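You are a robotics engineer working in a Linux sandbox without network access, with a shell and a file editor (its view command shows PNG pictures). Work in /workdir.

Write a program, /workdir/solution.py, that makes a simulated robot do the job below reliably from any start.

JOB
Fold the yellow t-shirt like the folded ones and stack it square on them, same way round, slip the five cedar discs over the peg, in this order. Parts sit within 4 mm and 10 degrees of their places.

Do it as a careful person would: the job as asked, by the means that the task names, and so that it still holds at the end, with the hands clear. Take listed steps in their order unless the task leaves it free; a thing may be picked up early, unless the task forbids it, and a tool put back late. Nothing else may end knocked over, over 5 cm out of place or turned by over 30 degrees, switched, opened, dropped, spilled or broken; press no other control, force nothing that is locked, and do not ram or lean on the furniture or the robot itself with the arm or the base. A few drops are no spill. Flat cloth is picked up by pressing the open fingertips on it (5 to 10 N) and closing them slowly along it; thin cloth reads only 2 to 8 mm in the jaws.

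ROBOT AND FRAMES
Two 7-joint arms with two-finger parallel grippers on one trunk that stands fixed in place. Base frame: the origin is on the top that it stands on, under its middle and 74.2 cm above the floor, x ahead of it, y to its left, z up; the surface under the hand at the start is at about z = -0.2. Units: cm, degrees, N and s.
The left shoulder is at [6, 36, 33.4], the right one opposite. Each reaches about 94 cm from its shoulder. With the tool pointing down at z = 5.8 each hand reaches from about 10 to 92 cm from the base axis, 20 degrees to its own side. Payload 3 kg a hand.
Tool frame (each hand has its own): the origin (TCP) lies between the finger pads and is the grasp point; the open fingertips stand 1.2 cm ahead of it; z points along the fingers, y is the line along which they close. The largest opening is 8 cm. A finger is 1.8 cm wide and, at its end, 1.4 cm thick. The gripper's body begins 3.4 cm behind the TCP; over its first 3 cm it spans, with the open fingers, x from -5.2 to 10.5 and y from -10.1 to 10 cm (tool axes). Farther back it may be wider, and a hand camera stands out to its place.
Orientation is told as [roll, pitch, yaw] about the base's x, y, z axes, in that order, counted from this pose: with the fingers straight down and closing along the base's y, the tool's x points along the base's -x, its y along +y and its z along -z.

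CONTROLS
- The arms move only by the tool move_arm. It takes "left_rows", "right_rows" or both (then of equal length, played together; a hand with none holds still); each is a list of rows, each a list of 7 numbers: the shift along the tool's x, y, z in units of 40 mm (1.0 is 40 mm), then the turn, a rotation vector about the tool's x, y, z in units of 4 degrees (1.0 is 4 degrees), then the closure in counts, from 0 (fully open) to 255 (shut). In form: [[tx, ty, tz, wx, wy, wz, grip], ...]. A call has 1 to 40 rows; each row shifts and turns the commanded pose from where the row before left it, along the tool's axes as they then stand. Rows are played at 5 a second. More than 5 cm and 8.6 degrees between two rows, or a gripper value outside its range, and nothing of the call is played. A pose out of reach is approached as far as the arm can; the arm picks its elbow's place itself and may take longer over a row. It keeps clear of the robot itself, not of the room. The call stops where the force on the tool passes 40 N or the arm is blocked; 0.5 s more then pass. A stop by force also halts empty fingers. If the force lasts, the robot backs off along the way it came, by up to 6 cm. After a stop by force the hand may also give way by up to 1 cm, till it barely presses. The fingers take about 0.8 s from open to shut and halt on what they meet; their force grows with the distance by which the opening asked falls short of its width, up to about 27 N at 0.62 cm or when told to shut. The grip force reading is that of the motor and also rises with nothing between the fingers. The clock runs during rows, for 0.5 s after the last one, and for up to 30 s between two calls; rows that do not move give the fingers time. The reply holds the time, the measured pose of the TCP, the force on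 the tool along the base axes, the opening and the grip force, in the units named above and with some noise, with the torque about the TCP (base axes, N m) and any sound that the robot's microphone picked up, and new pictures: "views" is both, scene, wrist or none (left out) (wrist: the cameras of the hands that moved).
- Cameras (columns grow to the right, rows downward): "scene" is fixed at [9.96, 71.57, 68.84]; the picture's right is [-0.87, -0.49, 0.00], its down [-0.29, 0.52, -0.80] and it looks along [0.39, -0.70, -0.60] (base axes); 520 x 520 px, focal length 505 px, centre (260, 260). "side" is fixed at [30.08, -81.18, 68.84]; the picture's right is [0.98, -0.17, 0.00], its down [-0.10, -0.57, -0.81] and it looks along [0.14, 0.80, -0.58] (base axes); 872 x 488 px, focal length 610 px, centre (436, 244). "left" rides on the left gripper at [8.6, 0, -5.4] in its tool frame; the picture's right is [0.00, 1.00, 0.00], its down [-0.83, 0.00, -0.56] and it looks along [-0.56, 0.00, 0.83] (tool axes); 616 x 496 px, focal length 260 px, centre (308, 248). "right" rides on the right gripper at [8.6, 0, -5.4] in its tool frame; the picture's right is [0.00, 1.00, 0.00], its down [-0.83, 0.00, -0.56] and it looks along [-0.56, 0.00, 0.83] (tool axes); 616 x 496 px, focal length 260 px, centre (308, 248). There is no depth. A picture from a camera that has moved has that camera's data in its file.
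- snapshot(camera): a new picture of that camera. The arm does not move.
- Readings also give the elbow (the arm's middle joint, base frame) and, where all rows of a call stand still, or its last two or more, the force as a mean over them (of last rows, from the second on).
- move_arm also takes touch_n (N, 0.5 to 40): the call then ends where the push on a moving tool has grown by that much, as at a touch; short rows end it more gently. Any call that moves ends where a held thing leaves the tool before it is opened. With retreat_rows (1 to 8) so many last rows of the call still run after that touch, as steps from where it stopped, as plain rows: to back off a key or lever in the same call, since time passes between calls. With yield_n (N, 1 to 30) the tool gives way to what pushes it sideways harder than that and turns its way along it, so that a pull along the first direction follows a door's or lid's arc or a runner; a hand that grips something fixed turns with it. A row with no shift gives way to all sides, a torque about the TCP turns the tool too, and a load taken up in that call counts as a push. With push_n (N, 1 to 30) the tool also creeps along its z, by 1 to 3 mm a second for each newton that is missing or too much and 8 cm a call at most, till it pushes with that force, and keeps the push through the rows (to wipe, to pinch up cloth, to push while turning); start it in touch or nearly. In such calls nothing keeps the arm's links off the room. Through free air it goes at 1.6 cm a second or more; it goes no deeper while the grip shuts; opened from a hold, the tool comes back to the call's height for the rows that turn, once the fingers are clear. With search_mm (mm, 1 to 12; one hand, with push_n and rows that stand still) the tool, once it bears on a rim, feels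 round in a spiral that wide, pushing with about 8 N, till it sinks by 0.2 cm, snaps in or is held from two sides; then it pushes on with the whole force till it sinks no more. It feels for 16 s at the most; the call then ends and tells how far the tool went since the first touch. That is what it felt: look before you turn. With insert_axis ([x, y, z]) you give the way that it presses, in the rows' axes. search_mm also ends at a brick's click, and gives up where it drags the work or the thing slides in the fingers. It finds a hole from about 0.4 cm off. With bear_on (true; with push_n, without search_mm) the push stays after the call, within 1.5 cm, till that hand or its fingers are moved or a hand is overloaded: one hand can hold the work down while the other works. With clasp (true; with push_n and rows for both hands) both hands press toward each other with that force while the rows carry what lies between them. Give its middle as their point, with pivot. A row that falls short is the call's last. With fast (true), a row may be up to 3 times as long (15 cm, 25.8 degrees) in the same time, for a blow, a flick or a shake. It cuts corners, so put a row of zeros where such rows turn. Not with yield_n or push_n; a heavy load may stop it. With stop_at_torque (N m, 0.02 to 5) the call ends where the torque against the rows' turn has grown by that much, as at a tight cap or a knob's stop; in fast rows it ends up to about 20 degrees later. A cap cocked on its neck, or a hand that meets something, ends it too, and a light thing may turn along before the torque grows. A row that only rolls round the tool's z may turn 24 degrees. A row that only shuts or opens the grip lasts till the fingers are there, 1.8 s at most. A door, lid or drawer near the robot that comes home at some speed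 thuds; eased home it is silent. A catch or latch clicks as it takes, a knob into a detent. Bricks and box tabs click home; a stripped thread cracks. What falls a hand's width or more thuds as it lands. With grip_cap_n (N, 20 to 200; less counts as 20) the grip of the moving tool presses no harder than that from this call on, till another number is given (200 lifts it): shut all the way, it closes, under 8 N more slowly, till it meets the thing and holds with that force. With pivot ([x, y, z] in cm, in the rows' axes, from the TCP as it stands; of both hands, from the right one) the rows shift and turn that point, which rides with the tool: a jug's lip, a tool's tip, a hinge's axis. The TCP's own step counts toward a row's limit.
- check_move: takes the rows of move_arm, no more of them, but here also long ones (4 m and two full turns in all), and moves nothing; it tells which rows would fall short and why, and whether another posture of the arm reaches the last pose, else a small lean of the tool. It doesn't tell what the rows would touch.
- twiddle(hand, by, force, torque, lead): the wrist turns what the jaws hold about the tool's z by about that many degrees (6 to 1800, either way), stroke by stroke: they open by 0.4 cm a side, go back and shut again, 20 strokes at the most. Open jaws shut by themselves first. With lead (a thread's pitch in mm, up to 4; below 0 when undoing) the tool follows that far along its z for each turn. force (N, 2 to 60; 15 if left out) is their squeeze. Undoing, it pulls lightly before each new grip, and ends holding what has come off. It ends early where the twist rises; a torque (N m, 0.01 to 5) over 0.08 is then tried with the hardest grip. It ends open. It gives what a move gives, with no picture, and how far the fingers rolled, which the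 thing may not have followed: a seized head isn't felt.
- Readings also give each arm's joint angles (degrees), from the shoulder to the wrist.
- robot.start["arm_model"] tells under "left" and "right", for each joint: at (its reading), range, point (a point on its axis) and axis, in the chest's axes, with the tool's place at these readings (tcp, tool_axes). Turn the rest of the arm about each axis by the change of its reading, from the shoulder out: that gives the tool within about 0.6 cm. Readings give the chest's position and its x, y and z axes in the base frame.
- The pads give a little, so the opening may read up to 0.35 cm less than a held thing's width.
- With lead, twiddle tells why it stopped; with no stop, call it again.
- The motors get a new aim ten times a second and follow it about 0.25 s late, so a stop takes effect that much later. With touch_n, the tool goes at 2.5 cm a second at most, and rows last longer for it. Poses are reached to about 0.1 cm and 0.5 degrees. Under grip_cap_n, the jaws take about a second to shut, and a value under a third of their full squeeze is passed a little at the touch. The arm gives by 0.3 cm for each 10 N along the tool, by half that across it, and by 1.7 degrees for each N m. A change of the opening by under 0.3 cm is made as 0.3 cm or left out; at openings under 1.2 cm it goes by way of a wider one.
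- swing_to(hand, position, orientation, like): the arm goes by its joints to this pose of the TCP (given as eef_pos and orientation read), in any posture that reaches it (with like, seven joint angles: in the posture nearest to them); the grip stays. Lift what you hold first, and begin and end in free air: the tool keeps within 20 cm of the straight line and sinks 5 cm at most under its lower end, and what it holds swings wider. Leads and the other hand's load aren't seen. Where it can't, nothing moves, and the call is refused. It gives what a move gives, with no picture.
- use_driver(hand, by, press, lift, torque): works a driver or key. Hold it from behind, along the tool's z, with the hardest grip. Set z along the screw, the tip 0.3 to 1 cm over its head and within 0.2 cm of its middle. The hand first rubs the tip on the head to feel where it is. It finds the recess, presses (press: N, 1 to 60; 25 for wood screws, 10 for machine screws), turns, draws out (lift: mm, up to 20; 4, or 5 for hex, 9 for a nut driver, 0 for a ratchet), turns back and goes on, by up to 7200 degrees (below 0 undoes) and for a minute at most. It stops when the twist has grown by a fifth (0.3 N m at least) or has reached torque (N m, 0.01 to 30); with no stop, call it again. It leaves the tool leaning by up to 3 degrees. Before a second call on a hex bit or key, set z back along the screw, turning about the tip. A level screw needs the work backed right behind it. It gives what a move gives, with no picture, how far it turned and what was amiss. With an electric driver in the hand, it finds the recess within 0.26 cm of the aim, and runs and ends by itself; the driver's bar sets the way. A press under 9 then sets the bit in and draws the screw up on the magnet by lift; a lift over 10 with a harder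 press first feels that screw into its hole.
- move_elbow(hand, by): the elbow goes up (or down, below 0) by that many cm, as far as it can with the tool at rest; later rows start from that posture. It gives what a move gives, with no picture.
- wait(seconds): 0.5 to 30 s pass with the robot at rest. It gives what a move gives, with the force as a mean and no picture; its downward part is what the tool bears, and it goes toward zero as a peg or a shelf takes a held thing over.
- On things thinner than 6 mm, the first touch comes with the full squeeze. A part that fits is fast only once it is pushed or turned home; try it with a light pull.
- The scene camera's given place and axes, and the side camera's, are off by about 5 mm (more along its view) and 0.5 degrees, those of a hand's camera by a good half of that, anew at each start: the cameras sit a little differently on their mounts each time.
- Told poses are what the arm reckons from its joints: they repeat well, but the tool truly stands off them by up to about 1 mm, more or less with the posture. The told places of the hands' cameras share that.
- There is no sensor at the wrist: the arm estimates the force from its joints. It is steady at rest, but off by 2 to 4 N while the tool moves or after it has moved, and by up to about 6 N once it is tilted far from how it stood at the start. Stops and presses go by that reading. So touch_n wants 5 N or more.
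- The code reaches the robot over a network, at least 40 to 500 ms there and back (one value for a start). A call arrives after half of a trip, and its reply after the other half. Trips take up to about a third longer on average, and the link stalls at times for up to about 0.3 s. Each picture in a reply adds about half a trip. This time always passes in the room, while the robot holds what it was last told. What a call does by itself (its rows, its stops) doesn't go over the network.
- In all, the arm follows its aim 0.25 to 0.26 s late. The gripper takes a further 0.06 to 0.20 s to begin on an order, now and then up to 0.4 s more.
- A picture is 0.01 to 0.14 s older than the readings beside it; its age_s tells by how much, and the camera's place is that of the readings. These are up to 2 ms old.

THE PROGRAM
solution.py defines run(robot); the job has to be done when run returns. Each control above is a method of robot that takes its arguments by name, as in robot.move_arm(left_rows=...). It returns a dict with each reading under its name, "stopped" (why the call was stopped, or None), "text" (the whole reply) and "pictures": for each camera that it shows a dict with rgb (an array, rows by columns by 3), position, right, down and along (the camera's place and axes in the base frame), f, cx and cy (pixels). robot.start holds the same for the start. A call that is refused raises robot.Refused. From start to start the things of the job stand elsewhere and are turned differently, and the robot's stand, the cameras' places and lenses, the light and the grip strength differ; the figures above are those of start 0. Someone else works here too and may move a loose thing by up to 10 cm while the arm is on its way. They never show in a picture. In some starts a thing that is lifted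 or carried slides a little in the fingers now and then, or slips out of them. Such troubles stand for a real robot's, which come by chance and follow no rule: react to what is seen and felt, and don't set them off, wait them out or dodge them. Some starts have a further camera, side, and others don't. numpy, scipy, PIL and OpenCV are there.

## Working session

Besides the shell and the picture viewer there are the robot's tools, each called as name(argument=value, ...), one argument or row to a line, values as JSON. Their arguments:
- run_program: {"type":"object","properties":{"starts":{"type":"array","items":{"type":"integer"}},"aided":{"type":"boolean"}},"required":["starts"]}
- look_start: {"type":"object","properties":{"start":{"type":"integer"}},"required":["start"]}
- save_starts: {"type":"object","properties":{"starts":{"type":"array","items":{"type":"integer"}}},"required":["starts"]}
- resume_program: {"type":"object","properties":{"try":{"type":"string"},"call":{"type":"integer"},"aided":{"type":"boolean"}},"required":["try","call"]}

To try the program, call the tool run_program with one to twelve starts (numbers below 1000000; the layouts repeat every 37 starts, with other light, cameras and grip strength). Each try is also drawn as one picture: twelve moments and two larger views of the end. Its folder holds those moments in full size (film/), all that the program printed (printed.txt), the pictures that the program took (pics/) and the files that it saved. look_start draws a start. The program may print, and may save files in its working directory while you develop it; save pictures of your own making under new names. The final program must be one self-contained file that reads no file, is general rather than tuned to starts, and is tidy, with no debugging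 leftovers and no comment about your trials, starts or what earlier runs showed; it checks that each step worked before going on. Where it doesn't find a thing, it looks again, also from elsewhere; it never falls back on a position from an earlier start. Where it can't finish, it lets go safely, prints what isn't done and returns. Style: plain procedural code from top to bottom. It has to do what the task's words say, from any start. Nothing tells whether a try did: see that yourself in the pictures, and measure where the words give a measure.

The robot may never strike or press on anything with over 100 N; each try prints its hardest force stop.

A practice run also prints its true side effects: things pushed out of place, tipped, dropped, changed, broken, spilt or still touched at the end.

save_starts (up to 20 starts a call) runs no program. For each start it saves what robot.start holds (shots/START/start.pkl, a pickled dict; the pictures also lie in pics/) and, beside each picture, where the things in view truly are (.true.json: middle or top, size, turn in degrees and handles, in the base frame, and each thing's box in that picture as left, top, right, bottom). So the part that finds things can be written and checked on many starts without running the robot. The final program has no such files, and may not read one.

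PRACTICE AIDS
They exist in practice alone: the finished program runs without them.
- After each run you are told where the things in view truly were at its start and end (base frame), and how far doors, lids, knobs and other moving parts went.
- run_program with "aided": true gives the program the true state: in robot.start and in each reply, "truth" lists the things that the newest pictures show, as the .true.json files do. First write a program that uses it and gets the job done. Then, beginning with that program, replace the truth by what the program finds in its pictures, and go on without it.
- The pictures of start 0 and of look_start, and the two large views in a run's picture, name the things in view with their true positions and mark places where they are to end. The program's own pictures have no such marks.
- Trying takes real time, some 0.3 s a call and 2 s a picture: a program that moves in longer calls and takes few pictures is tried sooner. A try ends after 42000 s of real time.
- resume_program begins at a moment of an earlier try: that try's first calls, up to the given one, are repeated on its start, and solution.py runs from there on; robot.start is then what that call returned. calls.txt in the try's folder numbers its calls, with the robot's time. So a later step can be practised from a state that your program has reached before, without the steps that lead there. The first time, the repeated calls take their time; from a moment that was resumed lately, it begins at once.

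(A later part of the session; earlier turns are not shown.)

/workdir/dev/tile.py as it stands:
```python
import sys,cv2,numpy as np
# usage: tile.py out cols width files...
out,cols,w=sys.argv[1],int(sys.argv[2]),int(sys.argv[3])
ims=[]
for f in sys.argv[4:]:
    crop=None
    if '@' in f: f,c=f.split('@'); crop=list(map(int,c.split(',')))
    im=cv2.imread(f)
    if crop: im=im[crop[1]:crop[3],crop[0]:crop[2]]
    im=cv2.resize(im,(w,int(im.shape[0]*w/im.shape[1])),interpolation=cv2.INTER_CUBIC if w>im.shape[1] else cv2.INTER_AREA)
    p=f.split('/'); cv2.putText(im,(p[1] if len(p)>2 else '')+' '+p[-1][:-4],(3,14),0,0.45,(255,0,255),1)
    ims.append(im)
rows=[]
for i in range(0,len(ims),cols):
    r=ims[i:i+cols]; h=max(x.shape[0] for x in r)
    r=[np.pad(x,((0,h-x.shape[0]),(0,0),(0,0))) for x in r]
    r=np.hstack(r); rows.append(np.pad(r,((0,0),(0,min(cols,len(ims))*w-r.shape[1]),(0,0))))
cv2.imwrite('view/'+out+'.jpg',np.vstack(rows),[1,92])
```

run_program(
  starts=[457,458,459,460,461,462,463,464,465,466,467,468],
)

```text
start 457: the program ran to its end; ended at 829 s after 348 calls; force stops 0; side effects: none; picture: runs/045_start457/film.png
truly, at the start (base frame, cm): yellow t-shirt middle [47.6, -37.5, 2.7], its own corners (two of the hem, then the upper outer ends) [[44.2, -37.5, 0.5], [46.4, -39.0, -0.2], [50.2, -47.6, -0.3], [48.5, -27.2, -0.2]], the middle of its top edge [52.3, -37.4, -0.2], 21% lying open; cedar disc middle [24.3, -1.5, 1.1], turned -147.0 degrees; cedar disc middle [20.6, 5.4, 1.2], turned 93.0 degrees; cedar disc middle [17.6, 12.4, 1.2], turned 120.0 degrees; cedar disc middle [19.9, 18.6, 1.2], turned 93.0 degrees; cedar disc middle [17.6, 25.3, 1.2], turned -133.0 degrees; folded green t-shirt middle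 [47.5, 18.5, 3.5], turned 94.0 degrees; folded blue t-shirt middle [47.6, 19.4, 1.4], turned 92.0 degrees; washing board middle [43.4, 18.8, 4.4], turned 93.0 degrees; orange towel middle [52.8, 46.2, 2.1], its own corners [[52.7, 54.3, 0.1], [43.1, 43.8, 1.1], [62.1, 41.7, -0.1], [49.1, 52.1, 5.0]], 24% lying open; cedar board middle [20.2, 12.0, 0.0], turned 93.0 degrees
truly, at the end (base frame, cm): yellow t-shirt middle [49.5, 19.1, 6.0], its own corners (two of the hem, then the upper outer ends) [[43.2, 17.3, 5.9], [40.9, 20.1, 5.1], [45.3, 15.0, 6.2], [42.3, 22.3, 6.8]], the middle of its top edge [38.6, 19.9, 4.8], 26% lying open; cedar disc middle [28.9, 18.0, 1.2], turned -84.0 degrees; cedar disc middle [28.9, 18.1, 2.8], turned 158.0 degrees; cedar disc middle [29.0, 18.1, 4.4], turned -174.0 degrees; cedar disc middle [28.9, 18.1, 6.0], turned 157.0 degrees; cedar disc middle [29.0, 18.0, 7.6], turned -71.0 degrees; folded green t-shirt middle [47.5, 18.5, 3.5], turned 94.0 degrees; washing board middle [43.4, 18.8, 4.4], turned 93.0 degrees; folded blue t-shirt middle [47.6, 19.4, 1.4], turned 92.0 degrees; cedar board middle [20.3, 12.0, 0.0], turned 93.0 degrees; orange towel middle [52.8, 46.2, 2.1], its own corners [[52.7, 54.3, 0.1], [43.1, 43.8, 1.1], [62.1, 41.7, -0.1], [49.1, 52.1, 5.0]], 24% lying open

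start 458: the program ran to its end; ended at 1537 s after 575 calls; force stops 0; side effects: none; picture: runs/045_start458/film.png
truly, at the start (base frame, cm): yellow t-shirt middle [23.5, -66.8, 2.7], its own corners (two of the hem, then the upper outer ends) [[20.1, -67.3, 0.5], [22.5, -68.5, -0.2], [27.6, -76.4, -0.2], [22.7, -56.5, -0.1]], the middle of its top edge [28.1, -66.0, -0.1], 21% lying open; cedar disc middle [6.8, -15.3, 1.3], turned -178.0 degrees; cedar disc middle [8.1, -9.3, 1.3], turned -166.0 degrees; cedar disc middle [11.4, -4.3, 1.3], turned 76.0 degrees; cedar disc middle [13.0, 2.1, 1.3], turned 76.0 degrees; cedar disc middle [12.7, 7.8, 1.3], turned 160.0 degrees; folded green t-shirt middle [39.4, -6.2, 3.6], turned 77.0 degrees; folded blue t-shirt middle [39.7, -5.4, 1.5], turned 74.0 degrees; washing board middle [35.5, -4.7, 4.5], turned 76.0 degrees; orange towel middle [52.7, 18.6, 2.2], its own corners [[55.0, 26.4, 0.2], [42.7, 19.2, 1.2], [60.2, 11.6, 0.0], [50.9, 25.3, 5.0]], 24% lying open
truly, at the end (base frame, cm): yellow t-shirt middle [39.3, -5.8, 6.1], its own corners (two of the hem, then the upper outer ends) [[29.8, -4.8, 5.8], [33.3, -2.1, 6.4], [35.2, -6.1, 6.9], [36.7, -5.6, 7.0]], the middle of its top edge [29.4, -3.1, 4.8], 24% lying open; cedar disc middle [21.6, -1.0, 7.7], turned -47.0 degrees; cedar disc middle [21.6, -1.1, 1.3], turned -95.0 degrees; cedar disc middle [21.6, -1.2, 6.1], turned 176.0 degrees; cedar disc middle [21.6, -1.1, 4.5], turned 159.0 degrees; cedar disc middle [21.5, -1.1, 2.9], turned 179.0 degrees; folded green t-shirt middle [39.4, -6.2, 3.6], turned 77.0 degrees; washing board middle [35.6, -4.7, 4.5], turned 76.0 degrees; folded blue t-shirt middle [39.7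, -5.4, 1.5], turned 74.0 degrees; cedar board middle [11.4, -4.3, 0.1], turned 76.0 degrees; orange towel middle [52.7, 18.6, 2.2], its own corners [[55.0, 26.4, 0.2], [42.7, 19.2, 1.2], [60.2, 11.6, 0.0], [50.9, 25.3, 5.0]], 24% lying open

start 459: the program ran to its end; ended at 890 s after 367 calls; force stops 1, the hardest at 51 N; side effects: none; picture: runs/045_start459/film.png
truly, at the start (base frame, cm): yellow t-shirt middle [40.1, -46.9, 2.5], its own corners (two of the hem, then the upper outer ends) [[36.8, -47.7, 0.3], [39.3, -48.7, -0.4], [45.1, -56.0, -0.5], [38.3, -36.7, -0.4]], the middle of its top edge [44.6, -45.6, -0.4], 22% lying open; cedar disc middle [16.4, -8.0, 0.8], turned 39.0 degrees; cedar disc middle [18.4, 0.4, 0.9], turned 175.0 degrees; cedar disc middle [23.3, 6.9, 1.0], turned 76.0 degrees; cedar disc middle [25.0, 13.3, 1.0], turned 76.0 degrees; cedar disc middle [26.6, 19.7, 1.0], turned 76.0 degrees; folded green t-shirt middle [51.3, 5.0, 3.4], turned 77.0 degrees; folded blue t-shirt middle [51.6, 5.8, 1.2], turned 74.0 degrees; washing board middle [47.5, 6.4, 4.2], turned 76.0 degrees; orange towel middle [64.6, 29.8, 1.9], its own corners [[66.9, 37.5, -0.1], [54.6, 30.4, 0.9], [72.1, 22.7, -0.3], [62.8, 36.5, 4.8]], 24% lying open; cedar board middle [23.3, 6.9, -0.2], turned 76.0 degrees
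truly, at the end (base frame, cm): yellow t-shirt middle [51.8, 4.6, 6.0], its own corners (two of the hem, then the upper outer ends) [[44.9, 5.6, 5.2], [47.5, 11.2, 5.5], [46.7, 4.0, 6.3], [45.3, 7.6, 6.0]], the middle of its top edge [41.1, 9.0, 4.6], 27% lying open; cedar disc middle [33.4, 10.0, 1.0], turned 105.0 degrees; cedar disc middle [33.4, 10.1, 2.6], turned -114.0 degrees; cedar disc middle [33.4, 10.0, 4.2], turned 139.0 degrees; cedar disc middle [33.5, 10.1, 5.8], turned 147.0 degrees; cedar disc middle [33.5, 10.1, 7.4], turned 148.0 degrees; folded green t-shirt middle [51.3, 5.0, 3.4], turned 77.0 degrees; washing board middle [47.5, 6.5, 4.2], turned 76.0 degrees; folded blue t-shirt middle [51.6, 5.8, 1.2], turned 74.0 degrees; cedar board middle [23.4, 6.9, -0.2], turned 76.0 degrees; orange towel middle [64.6, 29.8, 1.9], its own corners [[66.9, 37.5, -0.1], [54.6, 30.4, 0.9], [72.1, 22.7, -0.3], [62.8, 36.5, 4.8]], 24% lying open

start 460: the program ran to its end; ended at 1079 s after 414 calls; force stops 0; side effects: none; picture: runs/045_start460/film.png
truly, at the start (base frame, cm): yellow t-shirt middle [43.3, -61.6, 2.7], its own corners (two of the hem, then the upper outer ends) [[39.9, -61.8, 0.5], [42.2, -63.2, -0.2], [46.4, -71.6, -0.2], [43.6, -51.3, -0.1]], the middle of its top edge [48.0, -61.3, -0.1], 22% lying open; cedar disc middle [21.0, -21.0, 1.0], turned 48.0 degrees; cedar disc middle [17.6, -14.0, 1.3], turned -175.0 degrees; cedar disc middle [21.8, -6.2, 1.3], turned 105.0 degrees; cedar disc middle [19.9, 2.5, 1.3], turned 87.0 degrees; cedar disc middle [17.5, 9.0, 1.3], turned 170.0 degrees; folded green t-shirt middle [47.4, -0.5, 3.6], turned 88.0 degrees; folded blue t-shirt middle [47.5, 0.3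, 1.5], turned 86.0 degrees; washing board middle [43.3, 0.2, 4.5], turned 87.0 degrees; orange towel middle [55.5, 26.5, 2.2], its own corners [[56.3, 34.5, 0.2], [45.6, 25.1, 1.2], [64.3, 21.0, 0.0], [52.4, 32.7, 5.0]], 24% lying open
truly, at the end (base frame, cm): yellow t-shirt middle [49.1, -1.2, 6.0], its own corners (two of the hem, then the upper outer ends) [[40.6, -2.7, 5.2], [47.4, 6.1, 6.1], [43.3, -6.3, 6.7], [42.2, 2.5, 4.7]], the middle of its top edge [37.8, -0.4, 4.8], 27% lying open; cedar disc middle [28.6, 0.6, 7.7], turned -19.0 degrees; cedar disc middle [28.7, 0.7, 6.1], turned -162.0 degrees; cedar disc middle [28.7, 0.6, 1.3], turned -174.0 degrees; cedar disc middle [28.6, 0.6, 2.9], turned 177.0 degrees; cedar disc middle [28.6, 0.6, 4.5], turned -110.0 degrees; folded green t-shirt middle [47.2, -0.7, 3.6], turned 89.0 degrees; washing board middle [43.1, 0.0, 4.5], turned 88.0 degrees; folded blue t-shirt middle [47.3, 0.1, 1.5], turned 86.0 degrees; cedar board middle [19.6, -4.2, 0.1], turned 87.0 degrees; orange towel middle [55.5, 26.5, 2.2], its own corners [[56.3, 34.5, 0.2], [45.6, 25.1, 1.2], [64.3, 21.0, 0.0], [52.4, 32.7, 5.0]], 24% lying open

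start 461: the program ran to its end; ended at 976 s after 392 calls; force stops 1, the hardest at 40 N; side effects: none; picture: runs/045_start461/film.png
truly, at the start (base frame, cm): yellow t-shirt middle [30.1, -58.5, 2.6], its own corners (two of the hem, then the upper outer ends) [[26.7, -58.5, 0.4], [28.9, -60.0, -0.3], [32.8, -68.5, -0.3], [30.9, -48.2, -0.3]], the middle of its top edge [34.8, -58.3, -0.2], 22% lying open; cedar disc middle [10.2, -11.4, 1.2], turned 78.0 degrees; cedar disc middle [11.6, -5.0, 1.2], turned 78.0 degrees; cedar disc middle [13.0, 1.5, 1.2], turned 78.0 degrees; cedar disc middle [14.4, 7.9, 1.2], turned 78.0 degrees; cedar disc middle [15.8, 14.4, 1.2], turned 78.0 degrees; folded green t-shirt middle [41.0, 0.5, 3.5], turned 79.0 degrees; folded blue t-shirt middle [41.3, 1.3, 1.4], turned 76.0 degrees; washing board middle [37.1, 1.9, 4.4], turned 78.0 degrees; orange towel middle [53.5, 25.8, 2.1], its own corners [[55.5, 33.6, 0.1], [43.5, 26.1, 1.1], [61.2, 19.0, -0.1], [51.5, 32.4, 4.9]], 24% lying open
truly, at the end (base frame, cm): yellow t-shirt middle [41.9, 0.8, 6.0], its own corners (two of the hem, then the upper outer ends) [[33.8, -3.7, 4.7], [36.1, 6.5, 6.0], [34.9, -0.8, 6.8], [38.4, 6.0, 5.4]], the middle of its top edge [31.0, 2.4, 4.7], 26% lying open; cedar disc middle [23.2, 4.9, 2.8], turned 170.0 degrees; cedar disc middle [23.2, 4.9, 1.2], turned 175.0 degrees; cedar disc middle [23.2, 4.9, 4.4], turned 140.0 degrees; cedar disc middle [23.2, 5.0, 6.0], turned 168.0 degrees; cedar disc middle [23.2, 4.9, 7.6], turned 169.0 degrees; folded green t-shirt middle [41.2, 0.5, 3.5], turned 79.0 degrees; washing board middle [37.3, 1.8, 4.4], turned 78.0 degrees; folded blue t-shirt middle [41.5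, 1.3, 1.4], turned 76.0 degrees; cedar board middle [13.0, 1.5, 0.0], turned 78.0 degrees; orange towel middle [53.5, 25.8, 2.1], its own corners [[55.5, 33.6, 0.1], [43.5, 26.1, 1.1], [61.2, 19.0, -0.1], [51.5, 32.4, 4.9]], 24% lying open

start 462: the program ran to its end; ended at 1092 s after 442 calls; force stops 0; side effects: none; picture: runs/045_start462/film.png
truly, at the start (base frame, cm): yellow t-shirt middle [46.8, -40.6, 2.3], its own corners (two of the hem, then the upper outer ends) [[43.7, -41.9, 0.1], [46.3, -42.4, -0.6], [53.1, -48.8, -0.7], [43.5, -30.7, -0.6]], the middle of its top edge [51.1, -38.6, -0.6], 21% lying open; cedar disc middle [21.2, -3.3, 0.8], turned 81.0 degrees; cedar disc middle [22.3, 3.2, 0.8], turned 81.0 degrees; cedar disc middle [21.0, 9.6, 0.8], turned 46.0 degrees; cedar disc middle [24.4, 16.3, 0.8], turned 81.0 degrees; cedar disc middle [23.2, 23.7, 0.8], turned -21.0 degrees; folded green t-shirt middle [51.4, 10.2, 3.2], turned 82.0 degrees; folded blue t-shirt middle [51.6, 11.0, 1.0], turned 79.0 degrees; orange towel middle [62.5, 36.1, 1.7], its own corners [[64.2, 44.0, -0.3], [52.5, 35.8, 0.7], [70.6, 29.7, -0.5], [60.2, 42.6, 4.6]], 24% lying open; washing board middle [47.4, 11.4, 4.0], turned 81.0 degrees
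truly, at the end (base frame, cm): yellow t-shirt middle [32.1, -36.3, -0.2], its own corners (two of the hem, then the upper outer ends) [[47.5, -18.0, -0.6], [53.1, -47.5, -0.1], [31.9, -57.5, -0.7], [17.2, -15.0, 0.8]], the middle of its top edge [32.8, -32.4, -0.2], 68% lying open; cedar disc middle [21.2, -3.3, 0.8], turned 81.0 degrees; cedar disc middle [22.3, 3.2, 0.8], turned 81.0 degrees; cedar disc middle [21.0, 9.6, 0.8], turned 46.0 degrees; cedar disc middle [24.4, 16.3, 0.8], turned 81.0 degrees; cedar disc middle [23.2, 23.7, 0.8], turned -21.0 degrees; cedar board middle [23.3, 9.8, -0.4], turned 81.0 degrees; folded green t-shirt middle [51.4, 10.2, 3.2], turned 82.0 degrees; orange towel middle [62.5, 36.1, 1.7], its own corners [[64.2, 44.0, -0.3], [52.5, 35.8, 0.7], [70.6, 29.7, -0.5], [60.2, 42.6, 4.6]], 24% lying open; washing board middle [47.4, 11.4, 4.0], turned 81.0 degrees; folded blue t-shirt middle [51.6, 11.0, 1.0], turned 79.0 degrees
Not done: the shirt isn't folded and stacked squarely.
Not done: not all five discs are on the peg.

start 463: the program ran to its end; ended at 724 s after 314 calls; force stops 0; side effects: none; picture: runs/045_start463/film.png
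truly, at the start (base frame, cm): yellow t-shirt middle [60.1, -34.0, 2.8], its own corners (two of the hem, then the upper outer ends) [[57.0, -35.2, 0.5], [59.5, -35.8, -0.2], [66.0, -42.6, -0.2], [57.4, -24.0, -0.1]], the middle of its top edge [64.5, -32.3, -0.1], 22% lying open; cedar disc middle [24.5, -9.5, 1.0], turned -139.0 degrees; cedar disc middle [25.5, -3.3, 1.3], turned 14.0 degrees; cedar disc middle [23.1, 8.6, 1.3], turned 31.0 degrees; cedar disc middle [24.6, 14.4, 1.3], turned 98.0 degrees; cedar disc middle [21.9, 23.1, 1.3], turned 129.0 degrees; folded green t-shirt middle [52.1, 16.8, 3.6], turned 100.0 degrees; folded blue t-shirt middle [52.0, 17.6, 1.5], turned 97.0 degrees; washing board middle [48.0, 16.7, 4.5], turned 98.0 degrees; cedar board middle [25.5, 7.8, 0.1], turned 98.0 degrees; orange towel middle [54.9, 44.8, 2.2], its own corners [[54.0, 52.9, 0.2], [45.4, 41.6, 1.2], [64.5, 41.2, 0.0], [50.6, 50.4, 5.1]], 24% lying open
truly, at the end (base frame, cm): yellow t-shirt middle [52.6, 16.2, 6.1], its own corners (two of the hem, then the upper outer ends) [[47.5, 12.9, 5.6], [44.3, 18.6, 4.8], [48.3, 10.0, 6.0], [44.6, 17.8, 6.1]], the middle of its top edge [41.3, 15.4, 4.8], 26% lying open; cedar disc middle [33.8, 14.5, 1.3], turned -58.0 degrees; cedar disc middle [33.7, 14.5, 2.9], turned 91.0 degrees; cedar disc middle [33.7, 14.6, 4.5], turned 94.0 degrees; cedar disc middle [33.7, 14.6, 6.1], turned -177.0 degrees; cedar disc middle [33.7, 14.5, 7.7], turned -148.0 degrees; folded green t-shirt middle [52.2, 16.8, 3.6], turned 100.0 degrees; washing board middle [48.0, 16.7, 4.5], turned 98.0 degrees; folded blue t-shirt middle [52.1, 17.6, 1.5], turned 97.0 degrees; cedar board middle [25.5, 7.8, 0.1], turned 98.0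 degrees; orange towel middle [54.9, 44.8, 2.2], its own corners [[54.0, 52.9, 0.2], [45.4, 41.6, 1.2], [64.5, 41.2, 0.0], [50.6, 50.4, 5.1]], 24% lying open

start 464: the program ran to its end; ended at 742 s after 343 calls; force stops 0; side effects: none; picture: runs/045_start464/film.png
truly, at the start (base frame, cm): yellow t-shirt middle [51.1, -49.4, 2.7], its own corners (two of the hem, then the upper outer ends) [[48.0, -50.7, 0.4], [50.6, -51.2, -0.3], [57.4, -57.7, -0.3], [47.9, -39.5, -0.2]], the middle of its top edge [55.4, -47.4, -0.2], 21% lying open; cedar disc middle [13.4, -10.7, 1.0], turned 14.0 degrees; cedar disc middle [15.8, -4.8, 1.2], turned 100.0 degrees; cedar disc middle [11.2, 1.6, 1.0], turned 162.0 degrees; cedar disc middle [13.5, 8.2, 1.2], turned 100.0 degrees; cedar disc middle [13.5, 16.6, 1.2], turned 27.0 degrees; folded green t-shirt middle [41.0, 11.3, 3.5], turned 101.0 degrees; folded blue t-shirt middle [40.9, 12.2, 1.4], turned 99.0 degrees; washing board middle [36.8, 11.1, 4.4], turned 100.0 degrees
truly, at the end (base frame, cm): yellow t-shirt middle [41.4, 11.3, 6.1], its own corners (two of the hem, then the upper outer ends) [[36.1, 5.5, 4.9], [32.0, 12.3, 4.9], [38.2, 9.1, 6.5], [34.9, 14.6, 5.8]], the middle of its top edge [30.7, 8.6, 4.7], 25% lying open; cedar disc middle [22.6, 8.6, 2.8], turned 94.0 degrees; cedar disc middle [22.5, 8.6, 1.2], turned 171.0 degrees; cedar disc middle [22.6, 8.7, 4.4], turned -112.0 degrees; cedar disc middle [22.6, 8.7, 6.0], turned 173.0 degrees; cedar disc middle [22.6, 8.6, 7.6], turned 103.0 degrees; folded green t-shirt middle [41.0, 11.4, 3.5], turned 101.0 degrees; washing board middle [36.9, 11.1, 4.4], turned 100.0 degrees; folded blue t-shirt middle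 [40.9, 12.2, 1.4], turned 99.0 degrees; cedar board middle [14.7, 1.6, 0.0], turned 100.0 degrees; orange towel middle [42.9, 39.5, 2.1], its own corners [[41.9, 47.5, 0.1], [33.6, 35.9, 1.1], [52.7, 36.1, -0.1], [38.6, 44.8, 5.0]], 24% lying open

start 465: the program ran to its end; ended at 735 s after 327 calls; force stops 0; side effects: none; picture: runs/045_start465/film.png
truly, at the start (base frame, cm): yellow t-shirt middle [47.9, -42.9, 2.7], its own corners (two of the hem, then the upper outer ends) [[45.6, -45.4, 0.5], [48.2, -44.8, -0.2], [57.0, -47.9, -0.3], [40.9, -35.3, -0.2]], the middle of its top edge [51.0, -39.4, -0.2], 21% lying open; cedar disc middle [14.2, -15.5, 1.0], turned -65.0 degrees; cedar disc middle [20.5, -12.8, 1.1], turned -57.0 degrees; cedar disc middle [14.8, 1.2, 1.2], turned 99.0 degrees; cedar disc middle [13.8, 7.7, 1.2], turned 99.0 degrees; cedar disc middle [10.0, 14.1, 1.2], turned -167.0 degrees; folded green t-shirt middle [41.3, 10.5, 3.6], turned 100.0 degrees; folded blue t-shirt middle [41.2, 11.3, 1.4], turned 98.0 degrees
truly, at the end (base frame, cm): yellow t-shirt middle [43.4, 10.9, 6.1], its own corners (two of the hem, then the upper outer ends) [[35.5, 6.3, 5.1], [33.3, 10.5, 5.3], [41.0, 7.3, 6.0], [39.4, 14.6, 6.0]], the middle of its top edge [32.8, 9.1, 4.8], 24% lying open; cedar disc middle [23.0, 7.9, 6.0], turned 9.0 degrees; cedar disc middle [22.9, 7.9, 1.2], turned 39.0 degrees; cedar disc middle [23.0, 8.0, 2.8], turned -180.0 degrees; cedar disc middle [23.0, 8.0, 4.4], turned 159.0 degrees; cedar disc middle [23.0, 8.0, 7.6], turned -83.0 degrees; folded green t-shirt middle [41.4, 10.4, 3.6], turned 100.0 degrees; washing board middle [37.2, 10.3, 4.4], turned 99.0 degrees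; folded blue t-shirt middle [41.3, 11.3, 1.4], turned 98.0 degrees; cedar board middle [14.8, 1.2, 0.0], turned 99.0 degrees; orange towel middle [43.7, 38.5, 2.1], its own corners [[42.7, 46.5, 0.1], [34.3, 35.1, 1.1], [53.4, 35.0, -0.1], [39.4, 44.0, 5.0]], 24% lying open

start 466: the program ran to its end; ended at 785 s after 344 calls; force stops 0; side effects: none; picture: runs/045_start466/film.png
truly, at the start (base frame, cm): yellow t-shirt middle [43.8, -54.8, 2.3], its own corners (two of the hem, then the upper outer ends) [[40.7, -56.1, 0.1], [43.2, -56.7, -0.6], [49.9, -63.2, -0.6], [40.8, -44.9, -0.6]], the middle of its top edge [48.1, -53.0, -0.6], 21% lying open; cedar disc middle [18.4, -10.3, 0.9], turned -37.0 degrees; cedar disc middle [21.3, -4.7, 0.9], turned 86.0 degrees; cedar disc middle [20.3, 3.3, 0.9], turned 178.0 degrees; cedar disc middle [24.7, 8.7, 0.9], turned 161.0 degrees; cedar disc middle [19.1, 13.5, 0.6], turned -108.0 degrees; folded green t-shirt middle [49.6, 4.9, 3.2], turned 87.0 degrees; folded blue t-shirt middle [49.7, 5.7, 1.1], turned 84.0 degrees; washing board middle [45.6, 5.7, 4.1], turned 86.0 degrees
truly, at the end (base frame, cm): yellow t-shirt middle [51.4, 5.2, 5.7], its own corners (two of the hem, then the upper outer ends) [[42.3, -0.8, 5.1], [41.9, 5.4, 5.2], [44.9, 1.8, 6.1], [45.9, 7.3, 6.6]], the middle of its top edge [41.1, 6.6, 5.4], 26% lying open; cedar disc middle [31.1, 6.6, 0.9], turned 35.0 degrees; cedar disc middle [31.2, 6.6, 2.5], turned 160.0 degrees; cedar disc middle [31.2, 6.5, 4.1], turned -104.0 degrees; cedar disc middle [31.1, 6.6, 7.3], turned -172.0 degrees; cedar disc middle [31.1, 6.6, 5.7], turned -31.0 degrees; folded green t-shirt middle [49.9, 5.5, 3.2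], turned 90.0 degrees; washing board middle [45.6, 5.6, 4.1], turned 86.0 degrees; folded blue t-shirt middle [49.8, 5.7, 1.1], turned 85.0 degrees; cedar board middle [21.7, 1.9, -0.3], turned 86.0 degrees; orange towel middle [58.4, 31.6, 1.8], its own corners [[59.3, 39.7, -0.2], [48.5, 30.5, 0.7], [67.0, 26.0, -0.4], [55.4, 37.9, 4.6]], 24% lying open

start 467: the program ran to its end; ended at 775 s after 350 calls; force stops 0; side effects: none; picture: runs/045_start467/film.png
truly, at the start (base frame, cm): yellow t-shirt middle [60.9, -48.1, 2.1], its own corners (two of the hem, then the upper outer ends) [[57.7, -49.2, -0.1], [60.3, -49.9, -0.8], [66.6, -56.8, -0.8], [58.4, -38.1, -0.8]], the middle of its top edge [65.3, -46.5, -0.8], 21% lying open; cedar disc middle [26.4, -16.0, 0.7], turned 150.0 degrees; cedar disc middle [26.6, -7.7, 0.7], turned 100.0 degrees; cedar disc middle [25.4, -1.2, 0.7], turned 100.0 degrees; cedar disc middle [26.1, 4.3, 0.7], turned -66.0 degrees; cedar disc middle [23.2, 13.7, 0.7], turned -85.0 degrees; folded green t-shirt middle [51.7, 8.5, 3.0], turned 101.0 degrees; folded blue t-shirt middle [51.6, 9.3, 0.9], turned 99.0 degrees; washing board middle [47.6, 8.3, 3.9], turned 100.0 degrees; orange towel middle [53.6, 36.6, 1.6], its own corners [[52.6, 44.6, -0.4], [44.3, 33.1, 0.5], [63.4, 33.3, -0.6], [49.3, 42.0, 4.4]], 24% lying open
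truly, at the end (base frame, cm): yellow t-shirt middle [51.3, 8.6, 5.6], its own corners (two of the hem, then the upper outer ends) [[47.8, 4.0, 4.9], [45.5, 10.4, 4.4], [46.6, 5.4, 4.2], [43.4, 9.7, 5.4]], the middle of its top edge [39.7, 6.3, 3.3], 27% lying open; cedar disc middle [33.2, 5.8, 0.7], turned -120.0 degrees; cedar disc middle [33.3, 5.8, 2.3], turned 177.0 degrees; cedar disc middle [33.4, 5.7, 3.9], turned 178.0 degrees; cedar disc middle [33.3, 5.8, 5.5], turned 6.0 degrees; cedar disc middle [33.3, 5.9, 7.1], turned -4.0 degrees; folded green t-shirt middle [51.7, 8.5, 3.0], turned 101.0 degrees; washing board middle [47.6, 8.3, 3.9], turned 100.0 degrees; folded blue t-shirt middle [51.6, 9.4, 0.9], turned 99.0 degrees; cedar board middle [25.4, -1.2, -0.5], turned 100.0 degrees; orange towel middle [53.6, 36.6, 1.6], its own corners [[52.6, 44.6, -0.4], [44.3, 33.1, 0.5], [63.4, 33.3, -0.6], [49.3, 42.0, 4.4]], 24% lying open

start 468: the program ran to its end; ended at 1525 s after 594 calls; force stops 2, the hardest at 50 N; side effects: none; picture: runs/045_start468/film.png
truly, at the start (base frame, cm): yellow t-shirt middle [39.7, -71.0, 2.9], its own corners (two of the hem, then the upper outer ends) [[36.4, -71.6, 0.7], [38.8, -72.7, 0.0], [44.1, -80.4, 0.0], [38.7, -60.7, 0.0]], the middle of its top edge [44.3, -70.0, 0.0], 22% lying open; cedar disc middle [20.4, -20.0, 1.5], turned 75.0 degrees; cedar disc middle [22.1, -13.6, 1.5], turned 75.0 degrees; cedar disc middle [20.2, -5.6, 1.2], turned 142.0 degrees; cedar disc middle [25.5, -0.8, 1.5], turned 75.0 degrees; cedar disc middle [27.6, 9.2, 1.2], turned 88.0 degrees; folded green t-shirt middle [51.8, -9.5, 3.8], turned 76.0 degrees; folded blue t-shirt middle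 [52.1, -8.7, 1.7], turned 74.0 degrees; washing board middle [47.9, -7.9, 4.7], turned 75.0 degrees; orange towel middle [65.4, 15.2, 2.4], its own corners [[67.8, 22.9, 0.4], [55.4, 15.9, 1.3], [72.8, 8.0, 0.2], [63.7, 21.9, 5.2]], 24% lying open; cedar board middle [23.8, -7.2, 0.3], turned 75.0 degrees
truly, at the end (base frame, cm): yellow t-shirt middle [51.6, -9.1, 6.4], its own corners (two of the hem, then the upper outer ends) [[43.3, -10.7, 5.0], [46.3, -3.7, 5.0], [48.1, -11.9, 6.6], [46.2, -5.6, 6.2]], the middle of its top edge [40.4, -5.4, 4.1], 26% lying open; cedar disc middle [33.9, -4.2, 7.9], turned 172.0 degrees; cedar disc middle [34.0, -4.1, 1.5], turned 133.0 degrees; cedar disc middle [33.9, -4.1, 3.1], turned -135.0 degrees; cedar disc middle [34.0, -4.1, 4.7], turned 162.0 degrees; cedar disc middle [33.9, -4.1, 6.3], turned -178.0 degrees; folded green t-shirt middle [51.8, -9.4, 3.8], turned 76.0 degrees; washing board middle [48.0, -7.9, 4.7], turned 75.0 degrees; folded blue t-shirt middle [52.1, -8.7, 1.7], turned 74.0 degrees; cedar board middle [23.8, -7.2, 0.3], turned 75.0 degrees; orange towel middle [65.4, 15.2, 2.4], its own corners [[67.8, 22.9, 0.4], [55.4, 15.9, 1.3], [72.8, 8.0, 0.2], [63.7, 21.9, 5.2]], 24% lying open
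```

```bash
cd /workdir; F=""; for s in 457 458 459 460 461 462 463 464 465 466 467 468; do f=$(ls runs/045_start$s/final*.png 2>/dev/null|tail -1); [ -n "$f" ] && F="$F $f@0,0,300,340"; done; echo $F; python3 dev/tile.py f45 6 300 $F; python3 dev/lg.py 045 462
```

```text
runs/045_start457/final1.png@0,0,300,340 runs/045_start458/final1.png@0,0,300,340 runs/045_start459/final1.png@0,0,300,340 runs/045_start460/final1.png@0,0,300,340 runs/045_start461/final1.png@0,0,300,340 runs/045_start463/final1.png@0,0,300,340 runs/045_start464/final1.png@0,0,300,340 runs/045_start465/final1.png@0,0,300,340 runs/045_start466/final1.png@0,0,300,340 runs/045_start467/final1.png@0,0,300,340 runs/045_start468/final1.png@0,0,300,340
== 462 
o03 sleeves+1L c0 (106>104) r-33 MISS[(l,4.59,0.8),(r,4.59,0.7)] 
o04 sleeves+1L c0 (106>104) r-33 
o05 e0.71/-1 edge-1L c1 (182>95) r-41 MISS[(l,4.59,-0.2),(r,4.59,0.1)] 
o06 e0.70/-1 edge-1L c4 (184>112) r-42 MISS[(l,4.59,-0.1),(r,4.59,-0.3)] 
o07 e0.65/-1 diagonal-1R c3 (94>100) r-32 MISS[(l,4.59,0.6),(r,4.59,0.7)] 
o08 e0.65/-1 diagonal-1R c2 (98>101) r-32 MISS[(l,4.59,0.0),(r,4.59,0.3)] 
o09 e0.64/-1 sleeves-1R c3 (138>114) r-32 MISS[(l,4.59,0.7),(r,4.59,0.8)] 
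o10 e0.61/1 edge-1L c10 (186>97) r-40 Rlim1.3@16 arms1.1@2 MISS[(l,4.62,-0.8),(r,4.59,-0.5)] 
o11 e0.68/1 sleeves+1L c4 (146>104) r-33 MISS[(l,4.59,0.8),(r,4.59,0.4)] 
o12 e0.68/-1 sleeves+1L c2 (126>104) r-33 MISS[(l,4.59,0.2),(r,4.62,0.4)] 
o13 e0.70/-1 MISS[(r,4.59,0.3)] 
o14 e0.68/-1 MISS[(r,4.59,0.2)] 
o15 e0.69/-1 sleeves+1L c2 (121>101) r-33 Rbent1.3@2 
o16 e0.43/-1 diagonal-1R c5 (67>97) r-33 MISS[(l,4.59,-0.8),(r,4.62,-0.7)] 
o17 e0.46/-1 diagonal+1L c0 (134>121) r-33 MISS[(l,4.59,-0.1),(r,4.59,-0.4)] 
o18 e0.45/-1 diagonal-1R c10 (65>77) r32 Rbent1.0@2 MISS[(l,4.59,0.4),(r,4.59,0.6)] 
o19 e0.44/-1 diagonal+1L c1 (137>123) r-33 MISS[(l,4.59,1.0),(r,4.59,0.1)] 
o20 e0.43/-1 sleeves-1R c3 (107>104) r-33 Rbent1.3@2 MISS[(l,4.62,0.3),(r,4.59,0.4)] 
o21 e0.44/-1 MISS[(r,4.59,0.3)] 
o22 e0.43/-1 MISS[(r,4.59,0.3)] 
o23 e0.43/-1 diagonal-1R c7 (66>81) r33 Rbent1.2@2 MISS[(l,4.59,0.5),(r,4.59,0.6)] 
o24 e0.44/-1 diagonal+1L c1 (137>127) r-33 MISS[(l,4.59,0.6),(r,4.59,0.2)] 
o25 e0.44/-1 MISS[(r,4.59,0.2)] 
o26 e0.43/-1 MISS[(r,4.59,0.2)] 
o27 e0.44/-1 MISS[(r,4.59,0.4)]
```

```bash
cd /workdir; wc -l src/*; cat src/7_run.py; cat src/5_shirt.py
```

```text
  426 src/1_base.py
  291 src/2_vision.py
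  103 src/3_model.py
  326 src/4_plan.py
  246 src/5_shirt.py
  219 src/6_discs.py
   16 src/7_run.py
 1627 total


# ---------------------------------------------------------------- the job

def run(robot):
    world.update(robot=robot, reply=robot.start, gap=dict.fromkeys(HANDS, 8), table_z=0.0, obstacles={}, lay_costs={},
                 moves_left=40, missed=0, creases=0, tried=[])
    found = survey()
    if not found:
        print("The pile, the peg or the shirt wasn't found.")
    fault = fold_shirt() if found else np.inf
    if fault > NEAT:
        print("Not done: the shirt isn't folded and stacked squarely.")
    if not (np.isfinite(fault) and thread_discs()):
        print("Not done: not all five discs are on the peg.")
    look_from({hand: clear_of_work(hand) for hand in HANDS})


# ---------------------------------------------------------------- handling the shirt

def has_cloth(hand):
    return world["gap"][hand] == 0 and reading(hand, "finger_gap") > 0.08


def pinch(stop, width):
    """Press the open fingertips on the cloth and close them slowly. True if every hand has the layers that it should.

    After too thin a pinch, the fingers spread the cloth out again and try a wider one."""
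    for opening in np.minimum(width + np.array([0, 1.3]), 7.9):
        if not go({hand: raised(q, 3) for hand, q in stop.items()}, speed=18, gap=opening):
            return False
        go({hand: raised(q, length(q[4:]) / 80 - 0.35) for hand, q in stop.items()}, speed=2.4, touch_n=9)
        closing = list(np.linspace(opening, 0, int(opening / 0.75) + 1))
        grip(stop, [opening] * 2 + closing + [0], push_n=6.5)
        if min(reading(hand, "finger_force") for hand in stop) < 15:
            grip(stop, [0] * 3)
        if min(reading(hand, "finger_gap") for hand in stop) > LEAST_GAP[width]:
            world["missed"] = 0
            return True
        grip(stop, closing[::-1])
    world["missed"] = world["missed"] % 3 + 1
    return False


def stops_of(move):
    """The stops of a move: from over its pinch, by way of the pinch, which is the third, to its end."""
    return [dict(zip(HANDS, poses)) for poses in zip(*hand_paths(move, move["style"])[0].values())]


def take_hold(move, width):
    """Bring the arms over a move's pinch in the rehearsed postures, and pinch. True if both hands have cloth."""
    above, _, stop = stops_of(move)[:3]
    world["tried"] += stop.items()
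    return bring(above, move["style"].reshape(2, -1)[:, 0]) and pinch(stop, width)


def carry(*stops, **options):
    return go(*stops, **options) and all(map(has_cloth, stops[0]))


def trail_out(hand):
    """Let the shirt hang from one hand, then trail it out along the table."""
    other = OTHER[hand]
    look_from({other: rest_pose(other)})
    stops = plan_trail(hand)
    if carry(*stops[:2], speed=30, turn=60) or has_cloth(hand):
        go(stops[2])
        world["tried"].clear()
    let_go([hand], 3)


def give_up_hold():
    """After a hold went wrong, get the shirt back onto the table and the hands off it."""
    holding = [hand for hand in HANDS if has_cloth(hand)]
    high = holding and pose(holding[-1])[2] > world["table_z"] + 6
    keep = holding[-1:] if high else []
    others = [hand for hand in HANDS if hand not in keep and world["gap"][hand] < 8]
    if others:
        let_go(others, 4)
    if keep:
        trail_out(keep[0])


def lay_down(stops, speed):
    """Carry the cloth through these stops, and let go of it for the last one."""
    if not (all(map(has_cloth, HANDS)) and carry(*stops[:-2], speed=speed)):
        return give_up_hold()
    grip(HANDS, [2.8])
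    go(stops[-1], speed=10)
    world["tried"].clear()
    return True


def lift_and_lay(move):
    """Pinch two points, let the shirt hang taut between them, and lay it down as planned."""
    lay, top = move["lay"], np.argmax(move["profile"][:, 0] > 1)
    width = CREASE_PINCH if move["hold"][0] == "crease" else CORNER_PINCH
    if not (take_hold(move, width) and carry(*stops_of(move)[3:top], speed=28, turn=55)):
        return give_up_hold()
    spread = np.r_[(move["slack"] + 0.6) / 2 * unit(lay[2]), 0, 0, 0, 0]
    go({"left": pose("left") + spread, "right": pose("right") - spread}, speed=1.6, touch_n=5)
    lay[3] = length(pose("left")[:2] - pose("right")[:2]) - 0.6
    return lay_down(stops_of(move)[top:], 22)


def lift_by_a_tip(tips, height=0.0):
    """Pinch the best of these corners, which lie at this height, and trail the shirt out by it."""
    turn, lean = (g.ravel() for g in np.meshgrid((0, 180, 30, -30, 60, -60), (0, 15, -15)))
    choices = []
    for (blunt, point, inward), hand in itertools.product(tips, HANDS):
        yaw = heading(inward) + turn
        poses = place(hand, point, world["table_z"] + height + PINCH_Z, yaw, -lean[:, None] * unit(yaw))
        paths = np.linspace(raised(poses, CLEAR_Z), poses, 3, axis=1)
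        costs = length(rehearse({hand: paths}, {hand: upright(hand, paths[:, 0])})) ** 2 + abs(turn) % 170 / 12 + abs(lean) / 10
        choices.append((costs.min() + 100 * blunt + 20 * (hand == "left") + wariness(hand, point), hand, poses[np.argmin(costs)]))
    if not choices:
        return False
    hand, q = min(choices, key=lambda choice: choice[0])[1:]
    world["tried"].append((hand, q))
    if hand == "left":
        look_from({"right": rest_pose("right")})
    if not (swing(hand, raised(q, CLEAR_Z)) and pinch({hand: q}, CORNER_PINCH)):
        return give_up_hold()
    trail_out(hand)
    return True


def next_move(shirt, done):
    """The best move with both hands, if there is one. After three creases that led nowhere, it starts over at the sleeves."""
    error, lie = fit_shirt(shirt)
    offers = holds_on(shirt, lie) if error < 0.75 else []
    move = best_move([(cost + MOVE_COST * done[-4:-1].count(hold[0]), hold, spots) for cost, hold, spots in offers
                      if world["creases"] < 3 or hold[0] == "sleeves"])
    return best_move(holds_by_tips(shirt)) if move is None and done[-2:] != ["sleeves", "sleeves"] else move


def fold_first_side():
    """Open the shirt out, hold by hold, until it lies face up with one side folded under. Gives its lie."""
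    done = []
    while world["moves_left"] > 0:
        world["moves_left"] -= 1
        shirt = look_at_shirt()
        if shirt is None:
            return None
        on_pile = CELLS[np.minimum(shirt["depth"], depth_in(world["pile"]["mask"])) > 2.8]
        if len(on_pile):
            lift_by_a_tip([(0, min(on_pile, key=sum), world["pile"]["frame"][2])], PILE_TOP + 0.4)
            continue
        move = next_move(shirt, done)
        done.append(move["hold"][0] if move else "trail")
        world["creases"] = 0 if done[-1] in ("trail", "sleeves") else world["creases"] + (done[-1] == "crease")
        if move is None:
            lift_by_a_tip(tips_of(shirt))
        elif lift_and_lay(move) and done[-1] == "crease":
            held = held_points(move["hold"])
            turn = move["lay"][2] - heading(held[0] - held[1])
            origin = out_of(frame_at(out_of(lay_frame(move["lay"]), (0, -1)), turn), -held.mean(0))
            return np.r_[origin, turn, 90 - 90 * move["hold"][1], abs(held[0, 0])]
    return None


def fold_second_side(lie):
    """Check the first fold, then lift the other side at its crease and lay it so that its flap goes under."""
    shirt = look_at_shirt()
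    if shirt is None:
        return None
    side = -np.sign(unit(lie[3])[0])
    error, lie = refine(lie, shirt)
    ends = held_points(("crease", side, 1))
    narrow = past_crease(lie, ends * (-1, 1))
    if error > 0.9 or abs(narrow).max() > 2.5 or sleeve_on_top(shirt, lie, side):
        return None
    spots = crease_spots(shirt, lie, ends + np.outer(narrow, (0.7 * side, 0)))[:, :2]
    move = min([with_style(side_move(spots[::order], -side * unit(lie[2]))) for order in (1, -1)], key=lambda plan: plan["cost"])
    if not take_hold(move, CREASE_PINCH):
        return give_up_hold()
    return lie[2] if lay_down(stops_of(move)[3:], 16) else None


def sides_of(outline, stations):
    """The least and the greatest x of an outline at these values of y."""
    near = [outline[np.argsort(abs(outline[:, 1] - y))[:8], 0] for y in stations]
    return np.min(near, 1), np.max(near, 1)


def strip_frame(shirt, turn):
    """The middle of the strip and the way to its collar, or None if it isn't straight, even and face up."""
    box, size = box_of(shirt["outline"], turn)
    stations = np.linspace(-0.4, 0.35, 9) * size[1]
    low, high = sides_of(into(box, shirt["outline"]), stations)
    slope, middle = np.polyfit(stations, (low + high) / 2, 1)
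    strip = frame_at(out_of(box, (middle, 0)), heading(box[1]) - np.degrees(slope))
    excess = high - low - strip_width()
    even = -2.4 < excess.min() and excess.max() < 3 and abs(np.median(excess)) < 1.8 and abs(size[1] - SHIRT_LENGTH - 1.5) < 4
    return strip if even and shirt["dot"] is not None and all(abs(into(strip, shirt["dot"]) - (0, 10)) < (2.2, 4)) else None


def pat_flat(stop):
    """From where they let go of the fold, the hands pat their way toward the collar, then part."""
    along, across = world["pile"]["frame"][1:]
    steps = [(4, 0, 4)] + [(-back, 0, up) for back in (3, 7.5, 12) for up in (4, 0, -0.2, 4)] + [(-10, 6, 12)]
    go(*[{hand: stop[hand] + np.r_[x * along + side * y * across, z, 0, 0, 0] for hand, side in zip(HANDS, (1, -1))}
         for x, y, z in steps], speed=8)


def stack_on_pile(turn):
    """Check the strip, lift it across its middle, and lay it on the pile with the hem half underneath."""
    look_at_pile()
    shirt = look_at_shirt()
    strip = shirt and strip_frame(shirt, turn)
    if strip is None:
        return None
    move = with_style(pile_move(out_of(strip, cross_ends())))
    stops = stops_of(move)
    if not (move["cost"] < too_costly() and take_hold(move, WIDE_PINCH) and carry(*stops[3:-8])):
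        return give_up_hold()
    if not lay_down(stops[-8:], 14):
        return None
    pat_flat(stops[-3])
    return True


def collar_offset(shirt, frame):
    """How far to the side the collar lies: it is the notch between two points at the near end of the outline."""
    half = round(HALF_SHIRT[7, 0] * PX)
    ys = np.arange(-2 * half, 2 * half + 1) / PX
    bare = np.sum(sample(shirt["depth"], out_of(frame, grid_of(np.arange(-15, -4, 0.1), ys))) < 0, axis=0, dtype=float)
    notch = 2 * bare[half:-half] - bare[:-2 * half] - bare[2 * half:]
    return ys[half + np.argmax(ndimage.gaussian_filter1d(notch, 2))]


def fault_on_pile():
    """Look at the shirt on the pile. Gives by how many cm it is worst out of square, in itself and with the others."""
    shirt, pile = find_shirt(over_pile(), PILE_TOP + 1.5), world["pile"]
    if shirt is None or shirt["dot"] is None:
        return np.inf
    outline, dot = into(pile["frame"], shirt["outline"]), into(pile["frame"], shirt["dot"])
    edges = np.array([-outline.min(0), outline.max(0)]) - (pile["size"] + 0.7) / 2
    sides = abs(np.array(sides_of(outline[:, ::-1], np.linspace(-7, 9, 9))))
    jut = (sides.max(1) - np.median(sides, 1)).max()
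    green = (-redness(shirt["rgb"]) > pile["level"]) & (shirt["rgb"][..., 1] > np.maximum(40, shirt["rgb"][..., 2]))
    uncovered = area(green & ~shirt["mask"] & (depth_in(pile["mask"]) > -5)) / pile["size"][0]
    return max(abs(edges).max(), abs(edges.sum(0)).max(), 1.6 * jut, uncovered, abs(dot[1]), abs(collar_offset(shirt, pile["frame"])),
               2 * flap_edge(shirt, pile["frame"], dot + (-4, -6.5), dot + (8, 6.5)))


def persisting(step, argument):
    """Do a step, and again where it went for a hold in vain. Gives None if it didn't get done."""
    for _ in range(3):
        outcome = None if argument is None else step(argument)
        if outcome is not None or not world["tried"]:
            break
    return outcome


def fold_shirt():
    """Fold the shirt and stack it, beginning again where a step went wrong. Gives by how many cm it lies out of square."""
    fault, allowed = np.inf, NEAT - 0.7
    while fault > allowed and world["moves_left"] > 12 * np.isfinite(fault):
        stacked = persisting(stack_on_pile, persisting(fold_second_side, fold_first_side()))
        fault, allowed = (fault_on_pile(), min(NEAT, allowed + 0.25)) if stacked else (np.inf, allowed)
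    return fault
```

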